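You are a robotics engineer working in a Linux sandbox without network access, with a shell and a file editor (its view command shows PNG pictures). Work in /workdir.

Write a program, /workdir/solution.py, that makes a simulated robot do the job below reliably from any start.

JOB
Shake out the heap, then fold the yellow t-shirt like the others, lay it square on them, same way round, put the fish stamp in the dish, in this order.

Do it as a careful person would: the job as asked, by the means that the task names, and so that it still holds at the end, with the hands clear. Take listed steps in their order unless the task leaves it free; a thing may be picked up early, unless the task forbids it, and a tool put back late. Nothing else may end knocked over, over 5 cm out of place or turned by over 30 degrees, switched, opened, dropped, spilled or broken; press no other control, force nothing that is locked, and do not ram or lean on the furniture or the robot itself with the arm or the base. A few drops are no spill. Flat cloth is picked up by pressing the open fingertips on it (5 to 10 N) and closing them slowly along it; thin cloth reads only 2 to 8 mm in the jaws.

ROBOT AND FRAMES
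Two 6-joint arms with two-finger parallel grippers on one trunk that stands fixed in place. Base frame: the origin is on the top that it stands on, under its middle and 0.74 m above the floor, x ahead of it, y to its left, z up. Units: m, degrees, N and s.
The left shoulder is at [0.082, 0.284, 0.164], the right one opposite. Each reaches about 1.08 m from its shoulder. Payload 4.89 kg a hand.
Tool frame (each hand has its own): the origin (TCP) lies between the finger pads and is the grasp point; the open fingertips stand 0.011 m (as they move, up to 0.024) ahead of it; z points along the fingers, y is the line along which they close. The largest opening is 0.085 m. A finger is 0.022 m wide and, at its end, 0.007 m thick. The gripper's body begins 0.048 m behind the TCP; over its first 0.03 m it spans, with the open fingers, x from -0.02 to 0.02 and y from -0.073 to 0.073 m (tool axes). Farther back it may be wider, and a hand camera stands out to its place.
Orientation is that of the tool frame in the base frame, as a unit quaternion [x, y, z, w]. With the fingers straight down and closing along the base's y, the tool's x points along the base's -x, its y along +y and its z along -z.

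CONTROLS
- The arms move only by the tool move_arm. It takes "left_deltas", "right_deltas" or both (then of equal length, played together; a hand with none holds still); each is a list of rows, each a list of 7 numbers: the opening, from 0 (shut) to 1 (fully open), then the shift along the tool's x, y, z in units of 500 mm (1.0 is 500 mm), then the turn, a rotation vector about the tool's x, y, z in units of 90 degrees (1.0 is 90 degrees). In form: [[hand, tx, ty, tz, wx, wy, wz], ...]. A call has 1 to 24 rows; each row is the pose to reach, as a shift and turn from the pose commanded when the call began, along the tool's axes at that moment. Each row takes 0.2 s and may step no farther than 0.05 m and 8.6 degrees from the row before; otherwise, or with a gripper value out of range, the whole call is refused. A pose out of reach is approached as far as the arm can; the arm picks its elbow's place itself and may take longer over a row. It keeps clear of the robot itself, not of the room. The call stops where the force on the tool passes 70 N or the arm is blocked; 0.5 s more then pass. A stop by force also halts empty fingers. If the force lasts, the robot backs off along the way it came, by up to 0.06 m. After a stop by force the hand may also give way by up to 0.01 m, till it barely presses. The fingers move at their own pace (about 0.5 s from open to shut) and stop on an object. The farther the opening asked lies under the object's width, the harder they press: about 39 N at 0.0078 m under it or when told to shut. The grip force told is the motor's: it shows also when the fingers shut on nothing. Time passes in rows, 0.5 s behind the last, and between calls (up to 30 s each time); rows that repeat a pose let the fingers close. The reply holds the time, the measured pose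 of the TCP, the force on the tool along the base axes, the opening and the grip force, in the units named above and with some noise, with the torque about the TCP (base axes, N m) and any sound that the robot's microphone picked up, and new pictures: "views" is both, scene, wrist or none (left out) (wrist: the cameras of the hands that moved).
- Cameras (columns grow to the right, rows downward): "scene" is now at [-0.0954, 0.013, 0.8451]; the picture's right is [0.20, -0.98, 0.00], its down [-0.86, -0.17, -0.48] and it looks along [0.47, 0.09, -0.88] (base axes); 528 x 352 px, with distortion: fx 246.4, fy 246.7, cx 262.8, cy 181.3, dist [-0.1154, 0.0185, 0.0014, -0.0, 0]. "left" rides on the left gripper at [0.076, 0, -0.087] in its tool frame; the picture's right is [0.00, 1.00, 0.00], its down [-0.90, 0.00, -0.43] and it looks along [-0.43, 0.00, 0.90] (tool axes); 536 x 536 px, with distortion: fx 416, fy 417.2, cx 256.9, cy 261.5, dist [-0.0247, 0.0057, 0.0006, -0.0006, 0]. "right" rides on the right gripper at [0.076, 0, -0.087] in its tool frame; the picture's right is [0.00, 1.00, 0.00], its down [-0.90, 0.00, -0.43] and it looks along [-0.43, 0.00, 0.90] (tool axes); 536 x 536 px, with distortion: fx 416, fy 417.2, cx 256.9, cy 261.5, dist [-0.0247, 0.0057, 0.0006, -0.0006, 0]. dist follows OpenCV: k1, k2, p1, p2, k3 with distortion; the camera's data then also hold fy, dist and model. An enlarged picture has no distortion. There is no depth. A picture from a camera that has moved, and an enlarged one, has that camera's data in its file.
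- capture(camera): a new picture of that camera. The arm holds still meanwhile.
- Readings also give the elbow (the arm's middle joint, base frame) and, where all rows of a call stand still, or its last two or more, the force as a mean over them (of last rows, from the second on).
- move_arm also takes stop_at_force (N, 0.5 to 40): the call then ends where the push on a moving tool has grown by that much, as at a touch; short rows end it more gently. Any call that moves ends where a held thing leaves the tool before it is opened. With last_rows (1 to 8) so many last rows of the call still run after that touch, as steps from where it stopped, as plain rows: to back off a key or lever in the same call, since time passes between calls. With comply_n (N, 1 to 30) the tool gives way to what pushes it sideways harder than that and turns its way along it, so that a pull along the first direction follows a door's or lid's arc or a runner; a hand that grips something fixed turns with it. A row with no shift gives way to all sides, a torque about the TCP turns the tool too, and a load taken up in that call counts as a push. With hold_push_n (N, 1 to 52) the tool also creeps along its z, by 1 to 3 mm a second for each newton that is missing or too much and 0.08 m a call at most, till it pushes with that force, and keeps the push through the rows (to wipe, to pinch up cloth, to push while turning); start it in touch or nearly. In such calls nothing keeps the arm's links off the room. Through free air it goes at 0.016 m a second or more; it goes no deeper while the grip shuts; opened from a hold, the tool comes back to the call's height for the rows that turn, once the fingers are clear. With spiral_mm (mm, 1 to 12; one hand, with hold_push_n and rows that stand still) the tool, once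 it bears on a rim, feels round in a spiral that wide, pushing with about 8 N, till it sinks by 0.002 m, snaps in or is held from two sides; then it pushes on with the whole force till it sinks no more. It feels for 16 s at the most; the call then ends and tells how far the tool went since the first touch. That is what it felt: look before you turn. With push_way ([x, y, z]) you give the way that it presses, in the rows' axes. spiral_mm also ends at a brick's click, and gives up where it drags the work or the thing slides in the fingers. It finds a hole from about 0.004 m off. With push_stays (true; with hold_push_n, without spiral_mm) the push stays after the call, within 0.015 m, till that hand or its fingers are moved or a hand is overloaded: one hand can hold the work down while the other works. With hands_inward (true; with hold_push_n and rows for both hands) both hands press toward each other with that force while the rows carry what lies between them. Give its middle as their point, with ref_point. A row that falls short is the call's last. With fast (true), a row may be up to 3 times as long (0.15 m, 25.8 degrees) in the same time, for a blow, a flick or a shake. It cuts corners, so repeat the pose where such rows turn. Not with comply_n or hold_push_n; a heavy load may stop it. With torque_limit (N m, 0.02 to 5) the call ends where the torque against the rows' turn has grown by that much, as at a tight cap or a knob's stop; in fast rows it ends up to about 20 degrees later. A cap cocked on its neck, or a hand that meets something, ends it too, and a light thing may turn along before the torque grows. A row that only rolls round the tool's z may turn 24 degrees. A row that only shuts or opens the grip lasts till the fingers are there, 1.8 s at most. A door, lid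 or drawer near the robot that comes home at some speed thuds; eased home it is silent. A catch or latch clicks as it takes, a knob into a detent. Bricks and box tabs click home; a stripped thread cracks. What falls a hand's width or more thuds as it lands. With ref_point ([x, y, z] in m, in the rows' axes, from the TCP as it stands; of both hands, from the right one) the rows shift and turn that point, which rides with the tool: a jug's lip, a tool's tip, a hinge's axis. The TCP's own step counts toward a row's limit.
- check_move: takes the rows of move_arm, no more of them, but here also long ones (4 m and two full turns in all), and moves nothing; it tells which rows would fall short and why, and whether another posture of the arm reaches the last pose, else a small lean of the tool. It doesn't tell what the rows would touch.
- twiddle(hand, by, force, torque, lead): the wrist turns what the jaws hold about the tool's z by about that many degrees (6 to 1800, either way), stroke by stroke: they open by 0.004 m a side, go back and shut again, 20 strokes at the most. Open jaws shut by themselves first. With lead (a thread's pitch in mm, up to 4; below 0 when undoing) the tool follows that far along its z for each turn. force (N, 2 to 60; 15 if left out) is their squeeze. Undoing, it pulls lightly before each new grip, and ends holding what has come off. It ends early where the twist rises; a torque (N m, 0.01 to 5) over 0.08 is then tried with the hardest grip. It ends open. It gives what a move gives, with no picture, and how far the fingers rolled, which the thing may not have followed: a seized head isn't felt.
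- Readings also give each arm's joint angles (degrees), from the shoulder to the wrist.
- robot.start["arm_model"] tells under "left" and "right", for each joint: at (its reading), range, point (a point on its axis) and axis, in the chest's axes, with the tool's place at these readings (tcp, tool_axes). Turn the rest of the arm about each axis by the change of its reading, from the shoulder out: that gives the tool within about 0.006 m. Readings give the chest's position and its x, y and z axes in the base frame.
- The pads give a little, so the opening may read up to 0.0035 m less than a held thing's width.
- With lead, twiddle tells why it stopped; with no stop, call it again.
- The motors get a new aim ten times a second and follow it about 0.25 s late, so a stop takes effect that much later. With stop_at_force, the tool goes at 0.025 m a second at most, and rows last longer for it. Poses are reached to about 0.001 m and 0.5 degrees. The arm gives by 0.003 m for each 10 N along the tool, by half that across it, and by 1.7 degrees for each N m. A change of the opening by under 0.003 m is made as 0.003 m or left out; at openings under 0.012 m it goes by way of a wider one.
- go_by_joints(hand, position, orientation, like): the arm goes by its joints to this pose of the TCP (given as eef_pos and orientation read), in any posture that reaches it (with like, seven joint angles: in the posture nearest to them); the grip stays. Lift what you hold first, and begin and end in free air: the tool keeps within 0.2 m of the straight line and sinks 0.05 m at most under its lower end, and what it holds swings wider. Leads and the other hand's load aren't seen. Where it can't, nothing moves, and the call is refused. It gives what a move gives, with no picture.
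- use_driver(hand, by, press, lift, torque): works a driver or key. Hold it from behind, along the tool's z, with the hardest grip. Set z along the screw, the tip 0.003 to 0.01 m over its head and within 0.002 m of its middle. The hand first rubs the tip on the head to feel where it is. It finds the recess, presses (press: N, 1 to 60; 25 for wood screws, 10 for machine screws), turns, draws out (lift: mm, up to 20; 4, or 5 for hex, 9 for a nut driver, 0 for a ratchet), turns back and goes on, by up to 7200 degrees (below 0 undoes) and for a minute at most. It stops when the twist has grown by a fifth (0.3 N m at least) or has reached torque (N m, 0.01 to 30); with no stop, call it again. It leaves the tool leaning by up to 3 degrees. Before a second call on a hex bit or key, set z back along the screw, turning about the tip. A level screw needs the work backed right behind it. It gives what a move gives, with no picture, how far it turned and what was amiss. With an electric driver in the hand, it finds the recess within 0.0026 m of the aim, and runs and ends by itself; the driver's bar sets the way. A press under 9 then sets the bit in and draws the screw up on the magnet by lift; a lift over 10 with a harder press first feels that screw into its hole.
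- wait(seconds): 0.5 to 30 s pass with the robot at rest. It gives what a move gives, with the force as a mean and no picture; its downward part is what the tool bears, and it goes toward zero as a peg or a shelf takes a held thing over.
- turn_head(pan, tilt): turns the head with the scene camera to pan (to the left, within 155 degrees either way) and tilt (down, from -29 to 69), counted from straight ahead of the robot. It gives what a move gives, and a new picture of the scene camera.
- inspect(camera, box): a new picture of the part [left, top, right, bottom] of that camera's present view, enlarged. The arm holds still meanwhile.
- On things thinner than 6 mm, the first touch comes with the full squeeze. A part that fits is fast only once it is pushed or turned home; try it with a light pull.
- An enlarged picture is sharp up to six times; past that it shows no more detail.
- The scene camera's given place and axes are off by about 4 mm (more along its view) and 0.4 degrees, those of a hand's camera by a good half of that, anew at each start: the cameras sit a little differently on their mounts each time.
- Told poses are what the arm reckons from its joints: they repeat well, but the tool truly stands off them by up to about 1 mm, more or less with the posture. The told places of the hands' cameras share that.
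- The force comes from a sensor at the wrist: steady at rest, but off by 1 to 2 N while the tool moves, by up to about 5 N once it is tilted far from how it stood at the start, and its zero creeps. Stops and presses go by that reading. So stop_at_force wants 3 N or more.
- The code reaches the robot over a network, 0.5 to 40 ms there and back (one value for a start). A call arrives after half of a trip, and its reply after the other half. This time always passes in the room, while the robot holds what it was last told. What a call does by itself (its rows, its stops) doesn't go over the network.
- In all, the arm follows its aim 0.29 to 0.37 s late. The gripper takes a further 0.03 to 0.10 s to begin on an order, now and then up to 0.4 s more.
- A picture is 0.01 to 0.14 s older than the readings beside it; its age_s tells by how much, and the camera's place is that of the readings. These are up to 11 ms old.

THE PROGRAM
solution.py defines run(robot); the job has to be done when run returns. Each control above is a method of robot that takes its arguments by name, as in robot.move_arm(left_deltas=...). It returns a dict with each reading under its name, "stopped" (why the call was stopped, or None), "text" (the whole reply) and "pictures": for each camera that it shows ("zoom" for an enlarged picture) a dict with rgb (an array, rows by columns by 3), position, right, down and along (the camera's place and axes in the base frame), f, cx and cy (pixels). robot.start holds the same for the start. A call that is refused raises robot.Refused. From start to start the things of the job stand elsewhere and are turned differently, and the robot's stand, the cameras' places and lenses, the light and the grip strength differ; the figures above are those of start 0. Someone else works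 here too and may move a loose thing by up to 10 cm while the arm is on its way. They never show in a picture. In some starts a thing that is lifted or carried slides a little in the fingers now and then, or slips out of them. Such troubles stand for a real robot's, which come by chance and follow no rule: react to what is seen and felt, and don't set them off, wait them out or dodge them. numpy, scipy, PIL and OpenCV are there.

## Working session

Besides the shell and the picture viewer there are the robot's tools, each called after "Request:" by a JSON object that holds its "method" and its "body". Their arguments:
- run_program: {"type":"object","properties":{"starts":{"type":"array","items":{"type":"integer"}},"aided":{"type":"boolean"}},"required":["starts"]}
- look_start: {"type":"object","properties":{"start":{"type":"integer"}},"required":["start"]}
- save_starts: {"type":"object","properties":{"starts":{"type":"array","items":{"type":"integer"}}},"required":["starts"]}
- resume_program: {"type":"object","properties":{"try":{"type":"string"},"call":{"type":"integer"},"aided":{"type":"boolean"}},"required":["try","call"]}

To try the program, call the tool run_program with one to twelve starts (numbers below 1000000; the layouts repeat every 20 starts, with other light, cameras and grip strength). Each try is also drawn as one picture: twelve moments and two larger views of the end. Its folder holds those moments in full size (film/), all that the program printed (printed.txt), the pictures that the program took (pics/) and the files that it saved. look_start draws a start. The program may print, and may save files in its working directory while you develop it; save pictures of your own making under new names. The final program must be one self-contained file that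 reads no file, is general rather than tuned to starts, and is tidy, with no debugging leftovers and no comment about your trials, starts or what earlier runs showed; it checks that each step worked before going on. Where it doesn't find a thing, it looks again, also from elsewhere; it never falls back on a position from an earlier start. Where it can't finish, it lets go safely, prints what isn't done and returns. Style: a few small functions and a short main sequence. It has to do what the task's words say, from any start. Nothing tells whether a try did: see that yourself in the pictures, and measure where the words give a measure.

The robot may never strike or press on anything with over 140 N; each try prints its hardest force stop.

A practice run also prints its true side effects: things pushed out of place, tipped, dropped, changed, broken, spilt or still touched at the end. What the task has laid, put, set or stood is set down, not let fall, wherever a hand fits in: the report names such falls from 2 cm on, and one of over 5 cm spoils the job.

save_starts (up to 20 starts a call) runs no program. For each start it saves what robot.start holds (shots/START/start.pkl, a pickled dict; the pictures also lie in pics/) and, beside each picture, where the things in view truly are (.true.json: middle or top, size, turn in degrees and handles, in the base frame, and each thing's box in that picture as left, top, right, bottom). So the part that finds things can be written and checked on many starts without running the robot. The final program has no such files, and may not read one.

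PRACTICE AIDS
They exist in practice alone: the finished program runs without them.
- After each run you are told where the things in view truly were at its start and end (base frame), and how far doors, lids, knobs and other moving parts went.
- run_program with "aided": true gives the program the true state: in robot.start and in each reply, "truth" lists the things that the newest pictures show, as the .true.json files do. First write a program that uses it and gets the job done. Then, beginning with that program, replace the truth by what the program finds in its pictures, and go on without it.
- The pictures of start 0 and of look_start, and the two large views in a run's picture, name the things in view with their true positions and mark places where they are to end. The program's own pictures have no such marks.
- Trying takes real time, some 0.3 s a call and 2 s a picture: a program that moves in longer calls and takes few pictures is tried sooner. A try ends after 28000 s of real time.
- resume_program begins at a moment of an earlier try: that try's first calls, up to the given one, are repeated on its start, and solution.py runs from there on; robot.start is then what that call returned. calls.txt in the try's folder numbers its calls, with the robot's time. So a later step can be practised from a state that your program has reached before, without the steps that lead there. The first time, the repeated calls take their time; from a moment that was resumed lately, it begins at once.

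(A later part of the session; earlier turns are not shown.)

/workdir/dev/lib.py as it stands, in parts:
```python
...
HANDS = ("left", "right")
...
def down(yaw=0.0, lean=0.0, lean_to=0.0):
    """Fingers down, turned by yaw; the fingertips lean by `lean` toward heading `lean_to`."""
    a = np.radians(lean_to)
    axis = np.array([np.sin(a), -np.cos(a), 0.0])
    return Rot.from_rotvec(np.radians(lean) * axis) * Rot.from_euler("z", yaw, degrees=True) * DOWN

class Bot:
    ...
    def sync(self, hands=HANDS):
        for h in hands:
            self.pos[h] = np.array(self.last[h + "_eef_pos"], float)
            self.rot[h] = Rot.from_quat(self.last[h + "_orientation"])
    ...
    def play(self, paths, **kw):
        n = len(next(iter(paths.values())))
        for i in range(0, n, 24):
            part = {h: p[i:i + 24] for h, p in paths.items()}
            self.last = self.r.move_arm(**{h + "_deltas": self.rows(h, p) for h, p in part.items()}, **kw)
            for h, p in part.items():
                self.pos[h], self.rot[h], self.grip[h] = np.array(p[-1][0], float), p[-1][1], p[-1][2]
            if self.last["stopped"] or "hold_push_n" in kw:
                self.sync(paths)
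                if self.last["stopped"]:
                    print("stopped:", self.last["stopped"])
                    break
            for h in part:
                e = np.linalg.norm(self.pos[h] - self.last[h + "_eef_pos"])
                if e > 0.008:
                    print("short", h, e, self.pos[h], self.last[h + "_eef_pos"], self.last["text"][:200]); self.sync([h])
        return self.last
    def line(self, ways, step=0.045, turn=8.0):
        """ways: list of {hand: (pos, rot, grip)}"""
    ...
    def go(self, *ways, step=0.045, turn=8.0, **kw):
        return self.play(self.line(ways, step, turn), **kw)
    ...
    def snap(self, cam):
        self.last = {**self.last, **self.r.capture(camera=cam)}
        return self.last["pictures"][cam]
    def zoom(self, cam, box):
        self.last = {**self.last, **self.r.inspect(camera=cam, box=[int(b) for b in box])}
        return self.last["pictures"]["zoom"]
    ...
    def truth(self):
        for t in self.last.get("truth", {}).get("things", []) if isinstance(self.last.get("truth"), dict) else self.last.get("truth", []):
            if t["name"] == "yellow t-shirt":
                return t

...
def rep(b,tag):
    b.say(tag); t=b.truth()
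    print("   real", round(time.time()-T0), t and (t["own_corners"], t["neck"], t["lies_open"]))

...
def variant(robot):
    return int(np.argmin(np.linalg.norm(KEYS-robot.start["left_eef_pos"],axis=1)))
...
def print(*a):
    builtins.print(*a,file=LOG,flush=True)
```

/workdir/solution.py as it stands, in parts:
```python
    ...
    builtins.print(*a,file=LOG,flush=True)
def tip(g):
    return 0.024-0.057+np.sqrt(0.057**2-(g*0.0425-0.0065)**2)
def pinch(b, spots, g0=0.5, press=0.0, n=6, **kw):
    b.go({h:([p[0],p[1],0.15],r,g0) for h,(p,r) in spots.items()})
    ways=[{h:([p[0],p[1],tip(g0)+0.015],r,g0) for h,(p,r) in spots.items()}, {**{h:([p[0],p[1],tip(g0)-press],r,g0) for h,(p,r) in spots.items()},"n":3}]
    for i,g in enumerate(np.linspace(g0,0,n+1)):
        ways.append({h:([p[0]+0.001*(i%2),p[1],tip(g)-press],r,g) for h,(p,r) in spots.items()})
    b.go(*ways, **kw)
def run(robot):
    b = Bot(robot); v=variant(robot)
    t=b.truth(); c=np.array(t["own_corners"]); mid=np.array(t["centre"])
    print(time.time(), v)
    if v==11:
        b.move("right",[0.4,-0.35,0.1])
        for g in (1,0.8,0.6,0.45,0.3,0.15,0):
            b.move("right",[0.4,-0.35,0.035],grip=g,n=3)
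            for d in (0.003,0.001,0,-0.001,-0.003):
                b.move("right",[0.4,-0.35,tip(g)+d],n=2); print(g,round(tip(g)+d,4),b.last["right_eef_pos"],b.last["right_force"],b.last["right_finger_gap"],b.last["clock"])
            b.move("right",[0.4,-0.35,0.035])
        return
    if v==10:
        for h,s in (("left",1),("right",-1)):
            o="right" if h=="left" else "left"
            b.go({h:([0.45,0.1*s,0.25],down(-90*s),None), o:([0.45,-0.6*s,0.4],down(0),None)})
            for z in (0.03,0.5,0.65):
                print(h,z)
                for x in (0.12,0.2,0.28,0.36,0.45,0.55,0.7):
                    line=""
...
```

View /workdir/pics/m.png

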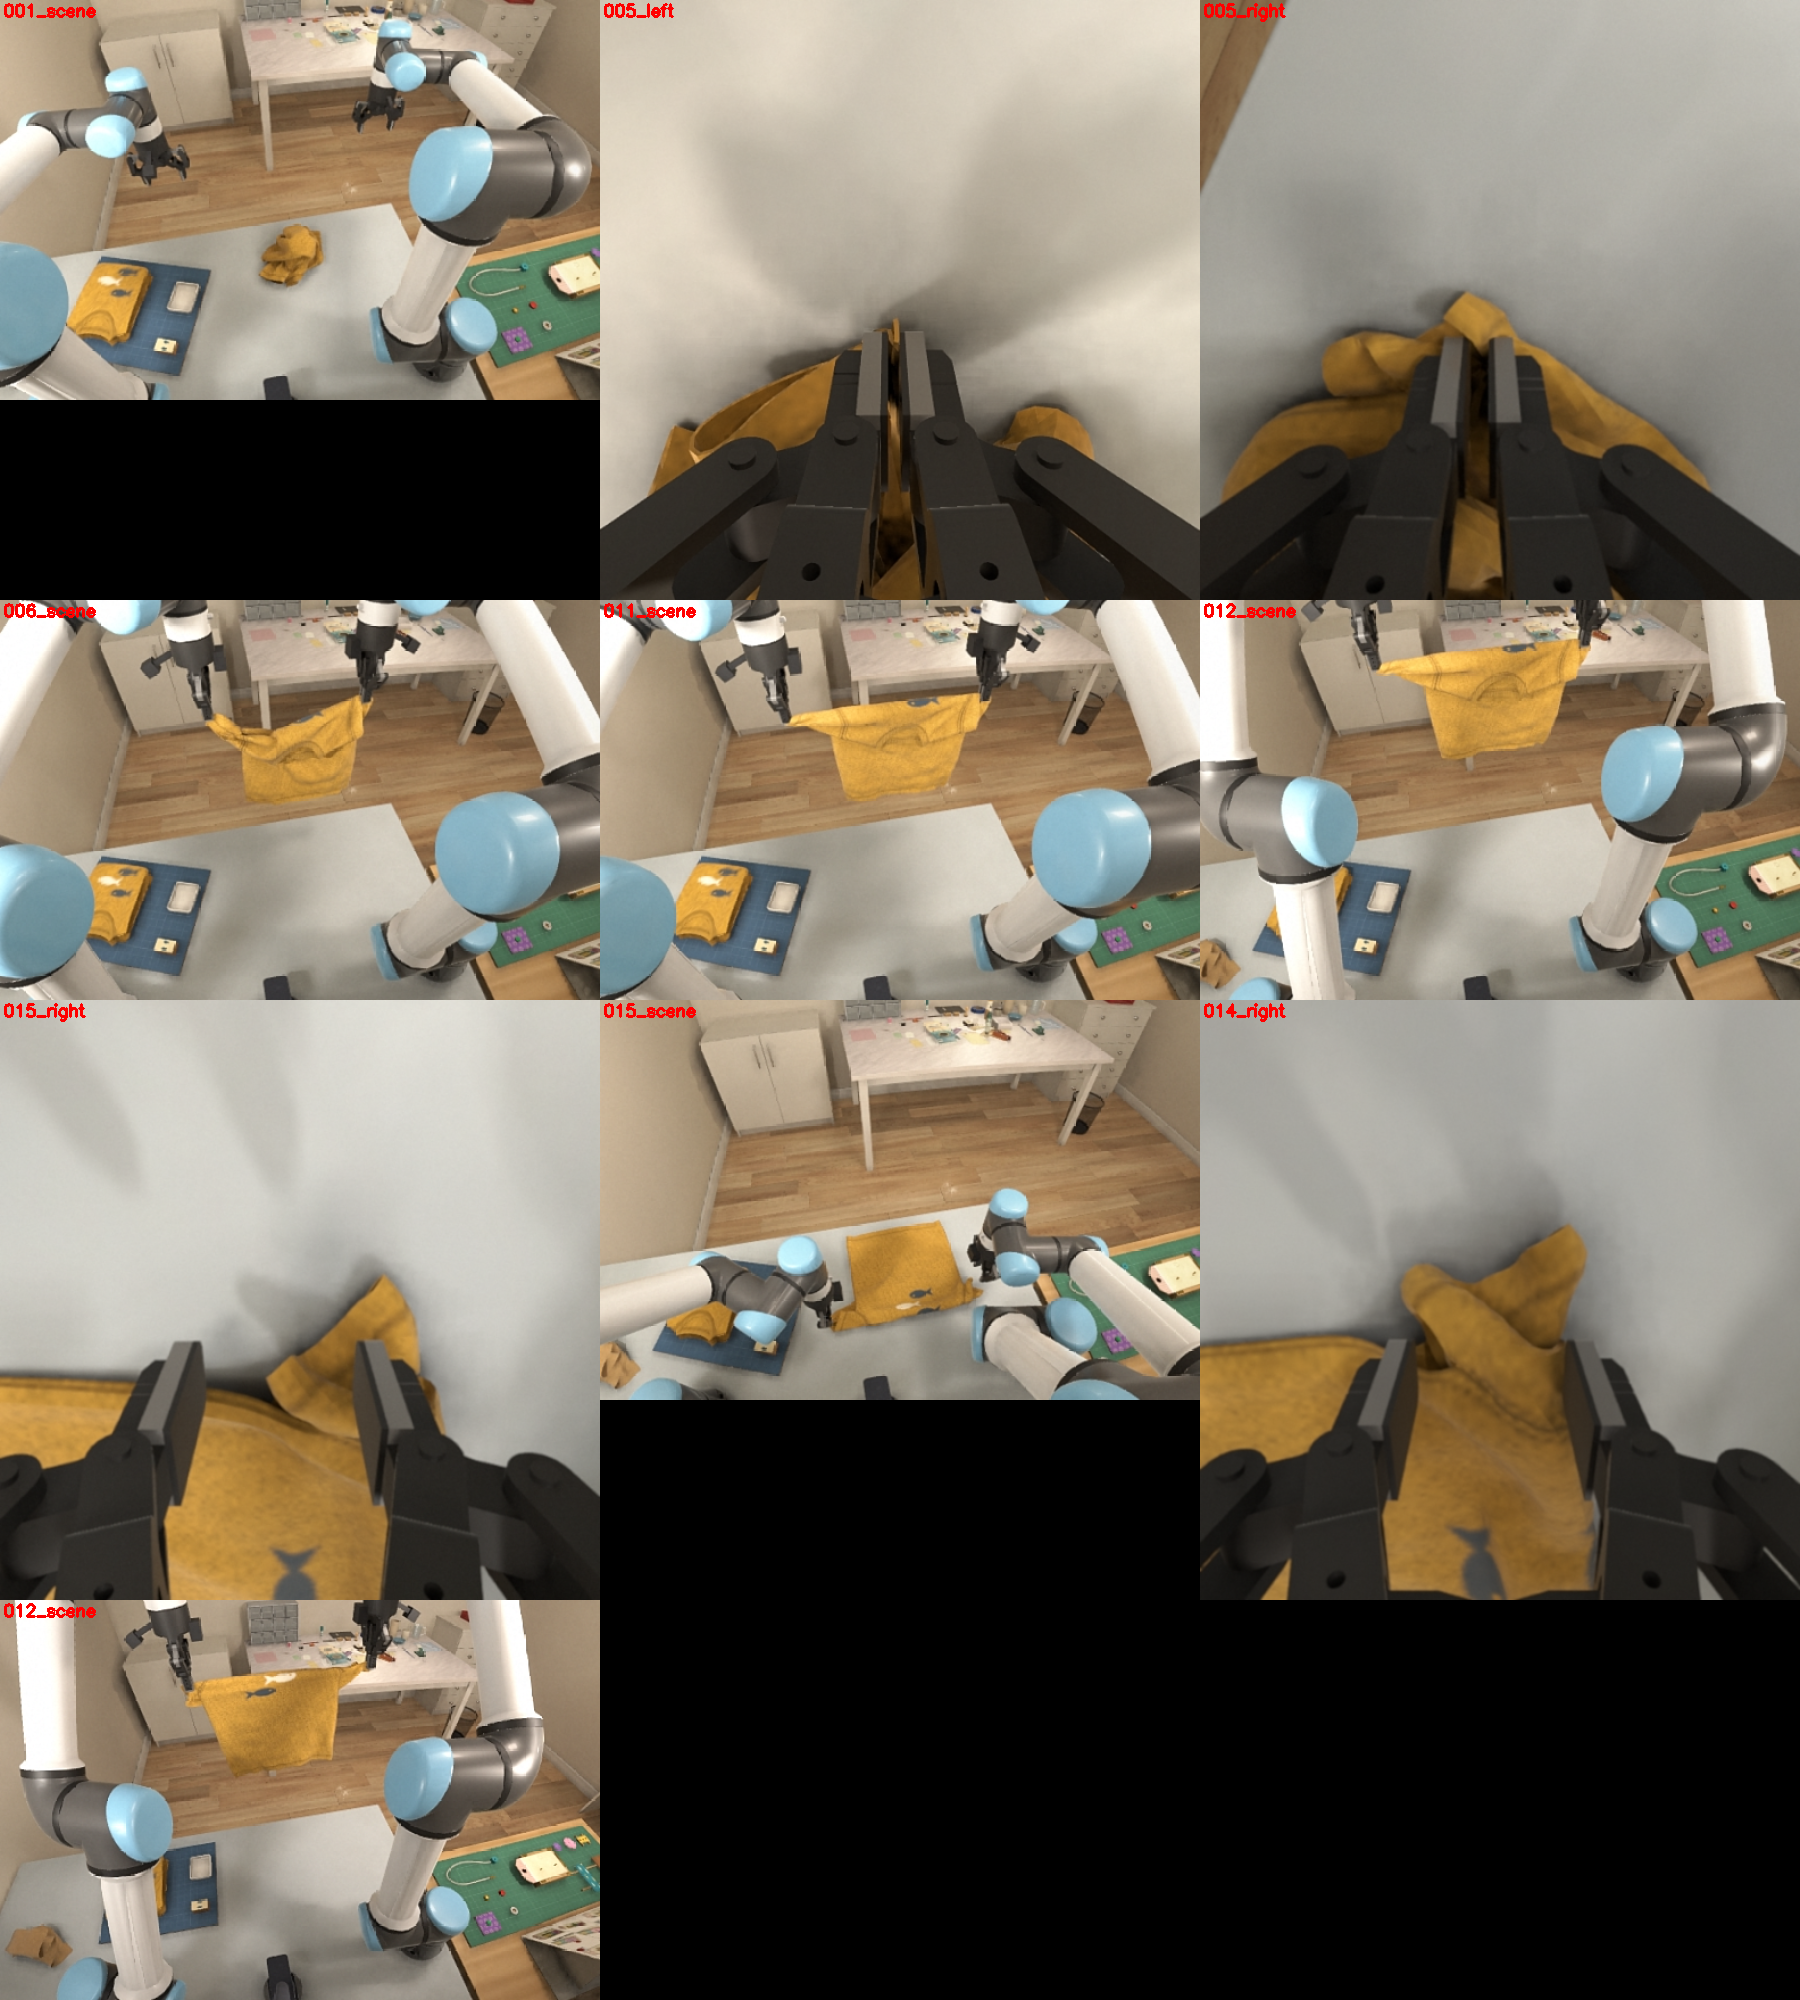

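```bash
cd /workdir; cat > dev/vis.py <<'EOF'
import numpy as np, cv2, json
def load(f):
    p=json.load(open(f[:-4]+'.json')); p={k:(np.array(v) if isinstance(v,list) else v) for k,v in p.items()}
    p['rgb']=cv2.imread(f)[:,:,::-1].copy(); return p
def project(p,pts):
    d=np.asarray(pts,float)-p['position']; z=d@p['along']; x=d@p['right']/z; y=d@p['down']/z
    k1,k2,p1,p2,k3=p.get('dist',np.zeros(5)); r=x*x+y*y; s=1+r*(k1+r*(k2+r*k3))
    u=x*s+2*p1*x*y+p2*(r+2*x*x); v=y*s+p1*(r+2*y*y)+2*p2*x*y
    return np.stack([p['cx']+p['f']*u,p['cy']+p.get('fy',p['f'])*v],-1)
def top(p,z=0.0,x=(0.65,-0.05),y=(0.65,-0.55),res=0.001,grid=True):
    X,Y=np.meshgrid(np.arange(x[0],x[1],-res),np.arange(y[0],y[1],-res),indexing='ij')
    uv=project(p,np.stack([X,Y,X*0+z],-1)).astype(np.float32)
    im=cv2.remap(p['rgb'],uv[...,0],uv[...,1],cv2.INTER_LINEAR)[:,:,::-1].copy()
    if grid:
        for gx in np.arange(-0.1,0.8,0.1):
            for gy in np.arange(-0.6,0.7,0.1):
                cv2.drawMarker(im,(int(round((y[0]-gy)/res)),int(round((x[0]-gx)/res))),(0,0,255) if abs(gy)>0.01 and abs(gx)>0.01 else (255,0,0),0,7)
    return im
EOF
cd dev; python3 -c "
from vis import *
a=top(load('../runs/002_start0/pics/003_right.png'),res=0.0015); b=top(load('../runs/002_start0/pics/006_zoom.png'),res=0.0015)
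cv2.imwrite('../pics/m.png',np.hstack([a,b]))"; grep -A1 "^w 0.43\|^grip" ../runs/005_start[1-9]/log.txt | grep -v real | grep -v "^--" | cut -c 13-200
```

```text
start1/log.txt:grip t 9.9 | l [0.3815, -0.0243, 0.0289] F[-0.8, -0.5, 11.5] gap 0.006 6.3 | r [0.4816, -0.1887, 0.0274] F[2.2, 1.1, 9.2] gap 0.0048 3.7
start1/log.txt:w 0.43 t 16.3 | l [0.4997, 0.0948, 0.5] F[-0.3, -2.8, -1.2] gap 0.0039 20.6 | r [0.4997, -0.3346, 0.4996] F[-0.5, 3.4, -0.1] gap 0.0044 2.6
start2/log.txt:grip t 9.5 | l [0.383, -0.0259, 0.0263] F[-0.4, 0.8, 7.0] gap 0.008 3.2 | r [0.4788, -0.1826, 0.0286] F[1.9, 0.2, 12.6] gap 0.008 9.9
start3/log.txt:grip t 10.1 | l [0.3788, -0.0171, 0.0276] F[-0.8, -0.4, 10.4] gap 0.003 36.0 | r [0.4839, -0.1901, 0.0286] F[2.4, 1.4, 12.0] gap 0.0052 6.6
start3/log.txt:w 0.43 t 16.5 | l [0.4996, 0.0947, 0.4998] F[0.2, -2.0, -0.5] gap 0.003 35.9 | r [0.5002, -0.3343, 0.4999] F[-0.1, 1.9, -0.1] gap 0.0044 3.7
start4/log.txt:grip t 9.4 | l [0.3809, -0.0242, 0.0289] F[-1.0, -1.7, 12.4] gap 0.0064 8.0 | r [0.4807, -0.1891, 0.0268] F[1.8, 0.5, 7.1] gap 0.0064 5.9
start4/log.txt:w 0.43 t 16.5 | l [0.5, 0.0939, 0.5] F[-0.5, -3.3, -0.1] gap 0.0058 4.9 | r [0.5003, -0.334, 0.5004] F[0.4, 3.3, -0.7] gap 0.0038 38.5
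start5/log.txt:grip t 10.4 | l [0.3847, -0.0277, 0.0285] F[-1.2, 0.4, 12.6] gap 0.0043 38.9 | r [0.4795, -0.1847, 0.0276] F[1.9, 1.1, 9.7] gap 0.0056 7.2
start5/log.txt:w 0.43 t 17.3 | l [0.4997, 0.0942, 0.4997] F[-0.5, -5.0, -0.3] gap 0.0041 38.6 | r [0.4997, -0.3341, 0.5] F[0.1, 4.7, -0.4] gap 0.0048 4.7
start6/log.txt:grip t 10.3 | l [0.3789, -0.0164, 0.0266] F[-0.1, -1.2, 7.1] gap 0.0041 40.7 | r [0.4846, -0.1904, 0.0284] F[2.1, 1.1, 11.1] gap 0.0041 38.7
start6/log.txt:w 0.43 t 16.9 | l [0.4997, 0.0947, 0.4997] F[-0.4, -3.2, 0.0] gap 0.0036 40.9 | r [0.5001, -0.3346, 0.4996] F[0.2, 2.4, -0.6] gap 0.0036 38.1
start7/log.txt:grip t 10.0 | l [0.3805, -0.0214, 0.028] F[-3.1, -0.4, 9.8] gap 0.004 4.6 | r [0.481, -0.1865, 0.0287] F[1.1, 0.7, 11.7] gap 0.0061 7.1
start7/log.txt:w 0.43 t 16.5 | l [0.5002, 0.0957, 0.5003] F[-0.2, 0.1, 0.0] gap 0.0 18.5 | r [0.5, -0.3346, 0.4997] F[-0.4, 1.0, -1.2] gap 0.004 22.5
start8/log.txt:grip t 10.3 | l [0.3851, -0.0288, 0.029] F[-0.6, -1.4, 12.4] gap 0.0087 6.7 | r [0.4791, -0.1845, 0.0264] F[1.1, -0.7, 7.4] gap 0.0072 4.2
start8/log.txt:w 0.43 t 17.3 | l [0.5002, 0.0948, 0.5] F[0.2, -0.4, 0.5] gap 0.0 20.3 | r [0.4994, -0.335, 0.5002] F[0.2, -0.4, -0.1] gap 0.0043 25.8
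start9/log.txt:grip t 9.7 | l [0.3789, -0.0172, 0.0276] F[-0.6, -1.5, 9.8] gap 0.0043 5.8 | r [0.4839, -0.1904, 0.0286] F[2.2, 1.3, 12.2] gap 0.0043 9.8
start9/log.txt:w 0.43 t 16.6 | l [0.4997, 0.0944, 0.4999] F[0.0, -1.6, -0.3] gap 0.0036 4.1 | r [0.5001, -0.3342, 0.4996] F[0.3, 1.9, 0.3] gap 0.0041 7.6
```

View /workdir/pics/m.png

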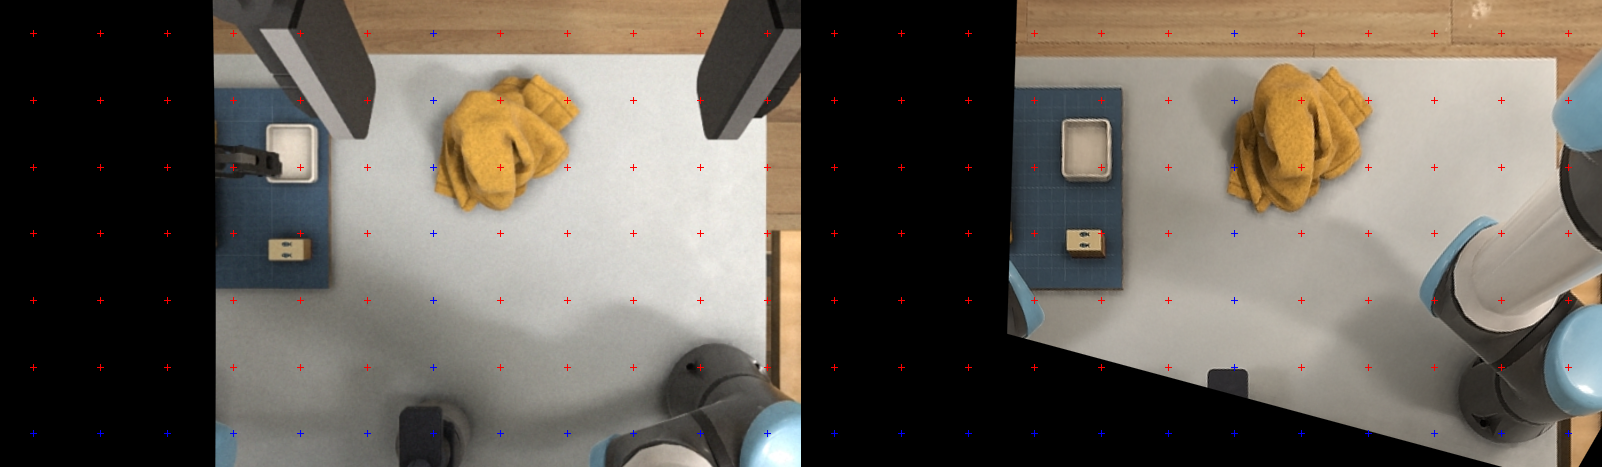

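```bash
cd /workdir; python3 - <<'EOF'
s=open('/workdir/dev/lib.py').read()
a=s.index('            for h in part:\n                e =');z=s.index('        return self.last\n    def line')
s=s[:a]+'''            e = max(np.linalg.norm(self.pos[h] - self.last[h + "_eef_pos"]) for h in part)
            if e > 0.012:
                print("SHORT", round(e,3), {h:(self.pos[h].round(3).tolist(), self.last[h + "_eef_pos"]) for h in part}, [l for l in self.last["text"].split("\\n") if not l.startswith(("left_","right_","chest","head","clock")) and "joints allow" not in l]); self.sync(part)
                break
'''+s[z:]
s+='''
def tip(g):
    return 0.024-0.057+np.sqrt(0.057**2-(g*0.0425-0.0065)**2)
def pinch(b, spots, g0=0.5, press=0.0, steps=(), z0=0.0, **kw):
    at=lambda z,g,**k: {**{h:([p[0],p[1],z0+z],r,g) for h,(p,r) in spots.items()},**k}
    ways=[at(0.12,g0), at(tip(g0)+0.015,g0), at(tip(g0)-press,g0,n=2), at(tip(g0)-press,g0)]
    ways+=[at(tip(g)-press,g) for g in steps]+[at(tip(0)-press,0),at(tip(0)-press,0,n=2)]
    b.go(*ways, **kw)
def pair(x,y,z,w,turn=0,trail=0,g=None,lean=(0,0),**k):
    """trail>0: fingers point toward +x (before turn)"""
    R=Rot.from_euler("z",turn,degrees=True); out={}
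    for h,s,l in zip(HANDS,(1,-1),lean):
        out[h]=(np.array([x,y,z])+R.apply([0,s*w/2,0]), R*Rot.from_euler("y",-trail,degrees=True)*down(-90*s,l,-90*s), g)
    return {**out,**k}
def project(p,pts):
    d=np.asarray(pts,float)-p['position']; z=d@p['along']; x=d@p['right']/z; y=d@p['down']/z
    k1,k2,p1,p2,k3=p.get('dist',np.zeros(5)); r=x*x+y*y; s=1+r*(k1+r*(k2+r*k3))
    u=x*s+2*p1*x*y+p2*(r+2*x*x); v=y*s+p1*(r+2*y*y)+2*p2*x*y
    return np.stack([p['cx']+p['f']*u,p['cy']+p.get('fy',p['f'])*v],-1)
def scene_zoom(b,pts):
    uv=project(b.head,pts); lo=np.maximum(uv.min(0),0); hi=np.minimum(uv.max(0),[528,352])
    return b.zoom("scene",[*lo,*hi])
TABLE=[[x,y,0] for x in (0.08,0.6) for y in (-0.38,0.2)]
def release(b,g=0.3,up=0.08):
    hs=[h for h in HANDS if b.grip[h]<0.1]
    b.go({h:(None,None,g) for h in hs},{h:(None,None,g) for h in hs},{h:(b.pos[h]-0.03*b.rot[h].apply([0,0,1]),None,None) for h in hs},{h:(b.pos[h]+[0,0,up]-0.03*b.rot[h].apply([0,0,1]),None,None) for h in hs},pair(0.47,-0.08,0.28,0.4,g=0.5))
'''
open('/workdir/dev/lib.py','w').write(s)
EOF
cat > dev/e5.py <<'EOF'
def run(robot):
    b = Bot(robot); v=variant(robot)
    t=b.truth(); c=np.array(t["own_corners"]); mid=np.array(t["centre"])
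    heap2=mid[1]<-0.105
    j={0:0,1:1,4:2,5:3,8:4,10:5, 2:0,3:1,6:2,7:3,9:4,16:5}[v]
    steps=[(),(0.35,0.2),(0.4,0.3,0.2)][j%3]
    print(v,j,heap2)
    b.head = robot.turn_head(pan=0, tilt=55)["pictures"]["scene"]
    ks=sorted((2,3),key=lambda k:-c[k][1]); spots={}
    for h,k in zip(HANDS,ks):
        p=c[k].copy(); d=(mid-p)[:2]; d/=np.linalg.norm(d); p[:2]+=0.003*d
        spots[h]=(p,down(np.degrees(np.arctan2(d[1],d[0]))))
    b.go({h:([p[0],p[1]+(0.08 if h=="left" else -0.08),0.25],r,0.5) for h,(p,r) in spots.items()})
    pinch(b,spots,steps=steps); rep(b,"grip")
    Y=-0.08
    b.go({h:(b.pos[h]+[0,0,0.15],None,None) for h in HANDS},pair(0.55,Y,0.4,0.40),pair(0.65,Y,0.35,0.42)); rep(b,"lift")
    b.go(pair(0.65,Y,0.12,0.42),pair(0.5,Y,0.06,0.42),pair(0.26,Y,0.04,0.42)); rep(b,"laid")
    release(b); scene_zoom(b,TABLE); b.snap("scene"); rep(b,"A")
    t=b.truth(); c=np.array(t["own_corners"]); ks=sorted((0,1),key=lambda k:-c[k][1]); L,R=c[ks]
    u=(L-R); u[2]=0; w=np.linalg.norm(u); u/=w; n=np.array([-u[1],u[0],0]); th=np.degrees(np.arctan2(-u[0],u[1]))
    ins=[0.012,0.025][j%2]
    pinch(b,{"left":(L-0.012*u+ins*n,down(th-90)),"right":(R+0.012*u+ins*n,down(th+90))},steps=steps,views="wrist"); rep(b,"hem")
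    w=0.283
    b.go(pair(0.42,Y,0.25,w),pair(0.40,Y,0.46,w),views="scene"); rep(b,"up")
    b.go(*[pair(x,Y,z,w) for x,z in [(0.44,0.55),(0.44,0.55),(0.40,0.46),(0.40,0.46)]*2],step=0.149,fast=True); rep(b,"shake")
    scene_zoom(b,[[0.4,y,z] for y in (-0.33,0.17) for z in (0,0.5)])
    if not heap2:
        tr=[0,30,50][j//2]
        b.go(pair(0.63,Y,0.42,w),pair(0.65,Y,0.15,w),pair(0.5,Y,0.06,w,trail=0),pair(0.19,Y,0.035,w,trail=0 if j<4 else -15))
    else:
        tr=[-20,-35,-50][j//2]
        b.go(pair(0.11,Y,0.44,w,trail=-35),pair(0.11,Y,0.39,w,trail=-35),pair(0.22,Y,0.30,w,trail=-35),pair(0.48,Y,0.07,w,trail=tr),pair(0.55,Y,0.035,w,trail=tr),step=[0.045,0.03][j%2])
    rep(b,"laid2")
    release(b); scene_zoom(b,TABLE); b.snap("scene"); rep(b,"B")
    b.go({"left":([0.45,0.35,0.3],None,1),"right":([0.36,-0.08,0.55],down(0,25,180),1)},views="wrist"); rep(b,"end")
EOF
cat dev/lib.py dev/e5.py > solution.py
```

```text
(no output)
```

Request:
{"method": "run_program", "body": {"starts": [0,1,4,5,8,2,3,6,7,9], "aided": true}}

```text
start 0: the program ran to its end; ended at 40 s after 17 calls; force stops 0; side effects: none; picture: runs/006_start0/film.png
truly, at the start (base frame, m): yellow t-shirt middle [0.433, -0.096, 0.032], its own corners (two of the hem, then the upper outer ends) [[0.354, -0.1, 0.001], [0.426, -0.091, 0.001], [0.482, -0.194, 0.001], [0.378, -0.019, 0.001]], the middle of its top edge [0.517, -0.118, 0.005], 21% lying open; fish stamp middle [0.276, 0.21, 0.023], turned 90.0 degrees; dish top [0.416, 0.21, 0.013], turned 90.0 degrees; folded yellow t-shirt middle [0.371, 0.415, 0.04], turned 91.0 degrees; folded yellow t-shirt middle [0.361, 0.411, 0.019], turned 89.0 degrees; dish middle [0.416, 0.21, 0.017], turned 90.0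 degrees; shirt board middle [0.366, 0.345, 0.005], turned 90.0 degrees
truly, at the end (base frame, m): yellow t-shirt middle [0.385, -0.08, 0.004], its own corners (two of the hem, then the upper outer ends) [[0.2, 0.077, 0.016], [0.21, -0.23, 0.014], [0.488, -0.314, 0.007], [0.486, 0.146, 0.004]], the middle of its top edge [0.582, -0.079, -0.005], 94% lying open; fish stamp middle [0.276, 0.21, 0.023], turned 90.0 degrees; dish top [0.416, 0.21, 0.013], turned 90.0 degrees; folded yellow t-shirt middle [0.371, 0.415, 0.04], turned 91.0 degrees; folded yellow t-shirt middle [0.361, 0.411, 0.019], turned 89.0 degrees; shirt board middle [0.366, 0.345, 0.005], turned 90.0 degrees; dish middle [0.416, 0.21, 0.017], turned 90.0 degrees

start 1: the program ran to its end; ended at 50 s after 17 calls; force stops 0; side effects: none; picture: runs/006_start1/film.png
truly, at the start (base frame, m): yellow t-shirt middle [0.433, -0.096, 0.032], its own corners (two of the hem, then the upper outer ends) [[0.354, -0.1, 0.001], [0.426, -0.091, 0.001], [0.482, -0.194, 0.001], [0.378, -0.019, 0.001]], the middle of its top edge [0.517, -0.118, 0.005], 21% lying open; fish stamp middle [0.272, 0.213, 0.023], turned 94.0 degrees; dish top [0.412, 0.222, 0.013], turned 94.0 degrees; dish middle [0.412, 0.222, 0.017], turned 94.0 degrees; folded yellow t-shirt middle [0.353, 0.423, 0.04], turned 95.0 degrees; shirt board middle [0.353, 0.354, 0.005], turned 94.0 degrees; folded yellow t-shirt middle [0.341, 0.416, 0.019], turned 93.0 degrees
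truly, at the end (base frame, m): yellow t-shirt middle [0.375, -0.08, 0.004], its own corners (two of the hem, then the upper outer ends) [[0.202, 0.077, 0.009], [0.209, -0.232, 0.011], [0.477, -0.314, 0.007], [0.471, 0.147, 0.006]], the middle of its top edge [0.573, -0.079, 0.002], 92% lying open; fish stamp middle [0.272, 0.213, 0.023], turned 94.0 degrees; dish top [0.412, 0.222, 0.013], turned 94.0 degrees; folded yellow t-shirt middle [0.353, 0.423, 0.04], turned 95.0 degrees; folded yellow t-shirt middle [0.341, 0.416, 0.019], turned 93.0 degrees; shirt board middle [0.353, 0.354, 0.005], turned 94.0 degrees; dish middle [0.412, 0.222, 0.017], turned 94.0 degrees

start 4: the program ran to its end; ended at 50 s after 17 calls; force stops 0; side effects: none; picture: runs/006_start4/film.png
truly, at the start (base frame, m): yellow t-shirt middle [0.433, -0.096, 0.032], its own corners (two of the hem, then the upper outer ends) [[0.354, -0.1, 0.001], [0.426, -0.091, 0.001], [0.482, -0.194, 0.001], [0.378, -0.019, 0.001]], the middle of its top edge [0.517, -0.118, 0.005], 21% lying open; fish stamp middle [0.25, 0.221, 0.023], turned 88.0 degrees; dish top [0.39, 0.215, 0.013], turned 88.0 degrees; folded yellow t-shirt middle [0.353, 0.422, 0.04], turned 89.0 degrees; folded yellow t-shirt middle [0.343, 0.42, 0.019], turned 86.0 degrees; shirt board middle [0.345, 0.352, 0.005], turned 88.0 degrees; dish middle [0.39, 0.215, 0.017], turned 88.0 degrees
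truly, at the end (base frame, m): yellow t-shirt middle [0.388, -0.076, 0.004], its own corners (two of the hem, then the upper outer ends) [[0.192, 0.074, 0.013], [0.204, -0.235, 0.015], [0.495, -0.307, 0.004], [0.472, 0.11, 0.007]], the middle of its top edge [0.583, -0.07, -0.008], 92% lying open; fish stamp middle [0.25, 0.221, 0.023], turned 88.0 degrees; dish top [0.39, 0.215, 0.013], turned 88.0 degrees; folded yellow t-shirt middle [0.353, 0.422, 0.04], turned 89.0 degrees; folded yellow t-shirt middle [0.343, 0.42, 0.019], turned 86.0 degrees; shirt board middle [0.345, 0.352, 0.005], turned 88.0 degrees; dish middle [0.39, 0.215, 0.017], turned 88.0 degrees

start 5: the program ran to its end; ended at 40 s after 17 calls; force stops 0; side effects: none; picture: runs/006_start5/film.png
truly, at the start (base frame, m): yellow t-shirt middle [0.433, -0.096, 0.032], its own corners (two of the hem, then the upper outer ends) [[0.354, -0.1, 0.001], [0.426, -0.091, 0.001], [0.482, -0.194, 0.001], [0.378, -0.019, 0.001]], the middle of its top edge [0.517, -0.118, 0.005], 21% lying open; fish stamp middle [0.272, 0.241, 0.023], turned 86.0 degrees; dish top [0.412, 0.231, 0.013], turned 86.0 degrees; folded yellow t-shirt middle [0.381, 0.438, 0.04], turned 87.0 degrees; folded yellow t-shirt middle [0.371, 0.438, 0.019], turned 85.0 degrees; shirt board middle [0.371, 0.369, 0.005], turned 86.0 degrees; dish middle [0.412, 0.231, 0.017], turned 86.0 degrees
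truly, at the end (base frame, m): yellow t-shirt middle [0.373, -0.08, 0.004], its own corners (two of the hem, then the upper outer ends) [[0.193, 0.076, 0.007], [0.206, -0.232, 0.011], [0.476, -0.314, 0.007], [0.464, 0.145, 0.008]], the middle of its top edge [0.573, -0.079, 0.002], 93% lying open; fish stamp middle [0.272, 0.241, 0.023], turned 86.0 degrees; dish top [0.412, 0.231, 0.013], turned 86.0 degrees; folded yellow t-shirt middle [0.381, 0.438, 0.04], turned 87.0 degrees; folded yellow t-shirt middle [0.371, 0.438, 0.019], turned 85.0 degrees; shirt board middle [0.371, 0.369, 0.005], turned 86.0 degrees; dish middle [0.412, 0.231, 0.017], turned 86.0 degrees

start 8: the program ran to its end; ended at 47 s after 17 calls; force stops 0; side effects: none; picture: runs/006_start8/film.png
truly, at the start (base frame, m): yellow t-shirt middle [0.433, -0.096, 0.032], its own corners (two of the hem, then the upper outer ends) [[0.354, -0.1, 0.001], [0.426, -0.091, 0.001], [0.482, -0.194, 0.001], [0.378, -0.019, 0.001]], the middle of its top edge [0.517, -0.118, 0.005], 21% lying open; fish stamp middle [0.308, 0.229, 0.023], turned 89.0 degrees; dish top [0.448, 0.227, 0.013], turned 89.0 degrees; folded yellow t-shirt middle [0.406, 0.432, 0.04], turned 90.0 degrees; folded yellow t-shirt middle [0.396, 0.429, 0.019], turned 88.0 degrees; dish middle [0.448, 0.227, 0.017], turned 89.0 degrees; shirt board middle [0.4, 0.363, 0.005], turned 89.0 degrees
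truly, at the end (base frame, m): yellow t-shirt middle [0.372, -0.083, 0.004], its own corners (two of the hem, then the upper outer ends) [[0.179, 0.077, 0.016], [0.195, -0.23, 0.014], [0.474, -0.268, 0.02], [0.478, 0.137, 0.004]], the middle of its top edge [0.572, -0.088, 0.002], 91% lying open; fish stamp middle [0.308, 0.229, 0.023], turned 89.0 degrees; dish top [0.448, 0.227, 0.013], turned 89.0 degrees; folded yellow t-shirt middle [0.406, 0.432, 0.04], turned 90.0 degrees; folded yellow t-shirt middle [0.396, 0.429, 0.019], turned 88.0 degrees; shirt board middle [0.4, 0.363, 0.005], turned 89.0 degrees; dish middle [0.448, 0.227, 0.017], turned 89.0 degrees

start 2: the program ran to its end; ended at 38 s after 17 calls; force stops 0; side effects: none; picture: runs/006_start2/film.png
truly, at the start (base frame, m): yellow t-shirt middle [0.427, -0.114, 0.032], its own corners (two of the hem, then the upper outer ends) [[0.506, -0.11, 0.001], [0.434, -0.119, 0.001], [0.378, -0.016, 0.001], [0.482, -0.191, 0.001]], the middle of its top edge [0.343, -0.092, 0.005], 20% lying open; fish stamp middle [0.265, 0.221, 0.023], turned 96.0 degrees; dish top [0.404, 0.235, 0.013], turned 96.0 degrees; dish middle [0.404, 0.235, 0.017], turned 96.0 degrees; shirt board middle [0.341, 0.364, 0.005], turned 96.0 degrees
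truly, at the end (base frame, m): yellow t-shirt middle [0.11, -0.085, 0.023], its own corners (two of the hem, then the upper outer ends) [[0.07, -0.228, 0.02], [0.074, 0.064, 0.026], [0.093, 0.12, 0.007], [0.153, -0.259, 0.009]], the middle of its top edge [0.109, -0.074, 0.001], 25% lying open; fish stamp middle [0.265, 0.221, 0.023], turned 96.0 degrees; dish top [0.404, 0.235, 0.013], turned 96.0 degrees; folded yellow t-shirt middle [0.339, 0.434, 0.04], turned 97.0 degrees; dish middle [0.404, 0.235, 0.017], turned 96.0 degrees; folded yellow t-shirt middle [0.327, 0.425, 0.019], turned 94.0 degrees; shirt board middle [0.341, 0.364, 0.005], turned 96.0 degrees

start 3: the program ran to its end; ended at 45 s after 17 calls; force stops 0; side effects: none; picture: runs/006_start3/film.png
truly, at the start (base frame, m): yellow t-shirt middle [0.427, -0.114, 0.032], its own corners (two of the hem, then the upper outer ends) [[0.506, -0.11, 0.001], [0.434, -0.119, 0.001], [0.378, -0.016, 0.001], [0.482, -0.191, 0.001]], the middle of its top edge [0.343, -0.092, 0.005], 20% lying open; fish stamp middle [0.211, 0.265, 0.023], turned 72.0 degrees; dish top [0.344, 0.221, 0.013], turned 72.0 degrees; dish middle [0.344, 0.221, 0.017], turned 72.0 degrees; folded yellow t-shirt middle [0.365, 0.43, 0.04], turned 73.0 degrees; shirt board middle [0.339, 0.365, 0.005], turned 72.0 degrees; folded yellow t-shirt middle [0.356, 0.428, 0.019], turned 70.0 degrees
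truly, at the end (base frame, m): yellow t-shirt middle [0.13, -0.099, 0.016], its own corners (two of the hem, then the upper outer ends) [[0.16, -0.243, 0.009], [0.179, 0.067, 0.001], [0.118, 0.107, 0.01], [0.143, -0.263, 0.01]], the middle of its top edge [0.112, -0.094, 0.002], 38% lying open; fish stamp middle [0.211, 0.265, 0.023], turned 72.0 degrees; dish top [0.344, 0.221, 0.013], turned 72.0 degrees; folded yellow t-shirt middle [0.365, 0.43, 0.04], turned 73.0 degrees; folded yellow t-shirt middle [0.356, 0.428, 0.019], turned 70.0 degrees; shirt board middle [0.339, 0.365, 0.005], turned 72.0 degrees; dish middle [0.344, 0.221, 0.017], turned 72.0 degrees

start 6: the program ran to its end; ended at 50 s after 17 calls; force stops 0; side effects: st tee is still touched; picture: runs/006_start6/film.png
truly, at the start (base frame, m): yellow t-shirt middle [0.427, -0.114, 0.032], its own corners (two of the hem, then the upper outer ends) [[0.506, -0.11, 0.001], [0.434, -0.119, 0.001], [0.378, -0.016, 0.001], [0.482, -0.191, 0.001]], the middle of its top edge [0.343, -0.092, 0.005], 20% lying open; fish stamp middle [0.261, 0.236, 0.023], turned 83.0 degrees; dish top [0.4, 0.219, 0.013], turned 83.0 degrees; dish middle [0.4, 0.219, 0.017], turned 83.0 degrees; shirt board middle [0.367, 0.359, 0.005], turned 83.0 degrees; folded yellow t-shirt middle [0.381, 0.427, 0.04], turned 84.0 degrees
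truly, at the end (base frame, m): yellow t-shirt middle [0.103, -0.07, 0.025], its own corners (two of the hem, then the upper outer ends) [[0.076, -0.235, 0.03], [0.06, 0.011, 0.046], [0.141, 0.106, 0.007], [0.113, -0.258, 0.009]], the middle of its top edge [0.132, -0.054, 0.002], 25% lying open; fish stamp middle [0.261, 0.236, 0.023], turned 83.0 degrees; dish top [0.4, 0.219, 0.013], turned 83.0 degrees; folded yellow t-shirt middle [0.381, 0.427, 0.04], turned 84.0 degrees; folded yellow t-shirt middle [0.371, 0.43, 0.019], turned 81.0 degrees; shirt board middle [0.367, 0.359, 0.005], turned 83.0 degrees; dish middle [0.4, 0.219, 0.017], turned 83.0 degrees

start 7: the program ran to its end; ended at 38 s after 17 calls; force stops 0; side effects: none; picture: runs/006_start7/film.png
truly, at the start (base frame, m): yellow t-shirt middle [0.427, -0.114, 0.032], its own corners (two of the hem, then the upper outer ends) [[0.506, -0.11, 0.001], [0.434, -0.119, 0.001], [0.378, -0.016, 0.001], [0.482, -0.191, 0.001]], the middle of its top edge [0.343, -0.092, 0.005], 20% lying open; fish stamp middle [0.266, 0.211, 0.023], turned 95.0 degrees; dish top [0.405, 0.223, 0.013], turned 95.0 degrees; dish middle [0.405, 0.223, 0.017], turned 95.0 degrees; shirt board middle [0.344, 0.354, 0.005], turned 95.0 degrees
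truly, at the end (base frame, m): yellow t-shirt middle [0.114, -0.089, 0.024], its own corners (two of the hem, then the upper outer ends) [[0.143, -0.221, 0.058], [0.128, 0.067, 0.04], [0.097, 0.119, 0.008], [0.13, -0.263, 0.009]], the middle of its top edge [0.103, -0.085, 0.001], 24% lying open; fish stamp middle [0.266, 0.211, 0.023], turned 95.0 degrees; dish top [0.405, 0.223, 0.013], turned 95.0 degrees; folded yellow t-shirt middle [0.343, 0.424, 0.04], turned 96.0 degrees; folded yellow t-shirt middle [0.331, 0.415, 0.019], turned 94.0 degrees; shirt board middle [0.344, 0.354, 0.005], turned 95.0 degrees; dish middle [0.405, 0.223, 0.017], turned 95.0 degrees

start 9: the program ran to its end; ended at 45 s after 17 calls; force stops 0; side effects: none; picture: runs/006_start9/film.png
truly, at the start (base frame, m): yellow t-shirt middle [0.427, -0.114, 0.032], its own corners (two of the hem, then the upper outer ends) [[0.506, -0.11, 0.001], [0.434, -0.119, 0.001], [0.378, -0.016, 0.001], [0.482, -0.191, 0.001]], the middle of its top edge [0.343, -0.092, 0.005], 20% lying open; fish stamp middle [0.265, 0.252, 0.023], turned 82.0 degrees; dish top [0.404, 0.232, 0.013], turned 82.0 degrees; dish middle [0.404, 0.232, 0.017], turned 82.0 degrees; shirt board middle [0.373, 0.373, 0.005], turned 82.0 degrees; folded yellow t-shirt middle [0.388, 0.441, 0.04], turned 83.0 degrees; folded yellow t-shirt middle [0.378, 0.445, 0.019], turned 81.0 degrees
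truly, at the end (base frame, m): yellow t-shirt middle [0.112, -0.078, 0.025], its own corners (two of the hem, then the upper outer ends) [[0.047, -0.198, 0.017], [0.101, 0.054, 0.061], [0.102, 0.125, 0.008], [0.154, -0.251, 0.011]], the middle of its top edge [0.105, -0.056, 0.001], 24% lying open; fish stamp middle [0.265, 0.252, 0.023], turned 82.0 degrees; dish top [0.404, 0.232, 0.013], turned 82.0 degrees; folded yellow t-shirt middle [0.388, 0.441, 0.04], turned 83.0 degrees; folded yellow t-shirt middle [0.378, 0.445, 0.019], turned 81.0 degrees; shirt board middle [0.373, 0.373, 0.005], turned 82.0 degrees; dish middle [0.404, 0.232, 0.017], turned 82.0 degrees
```

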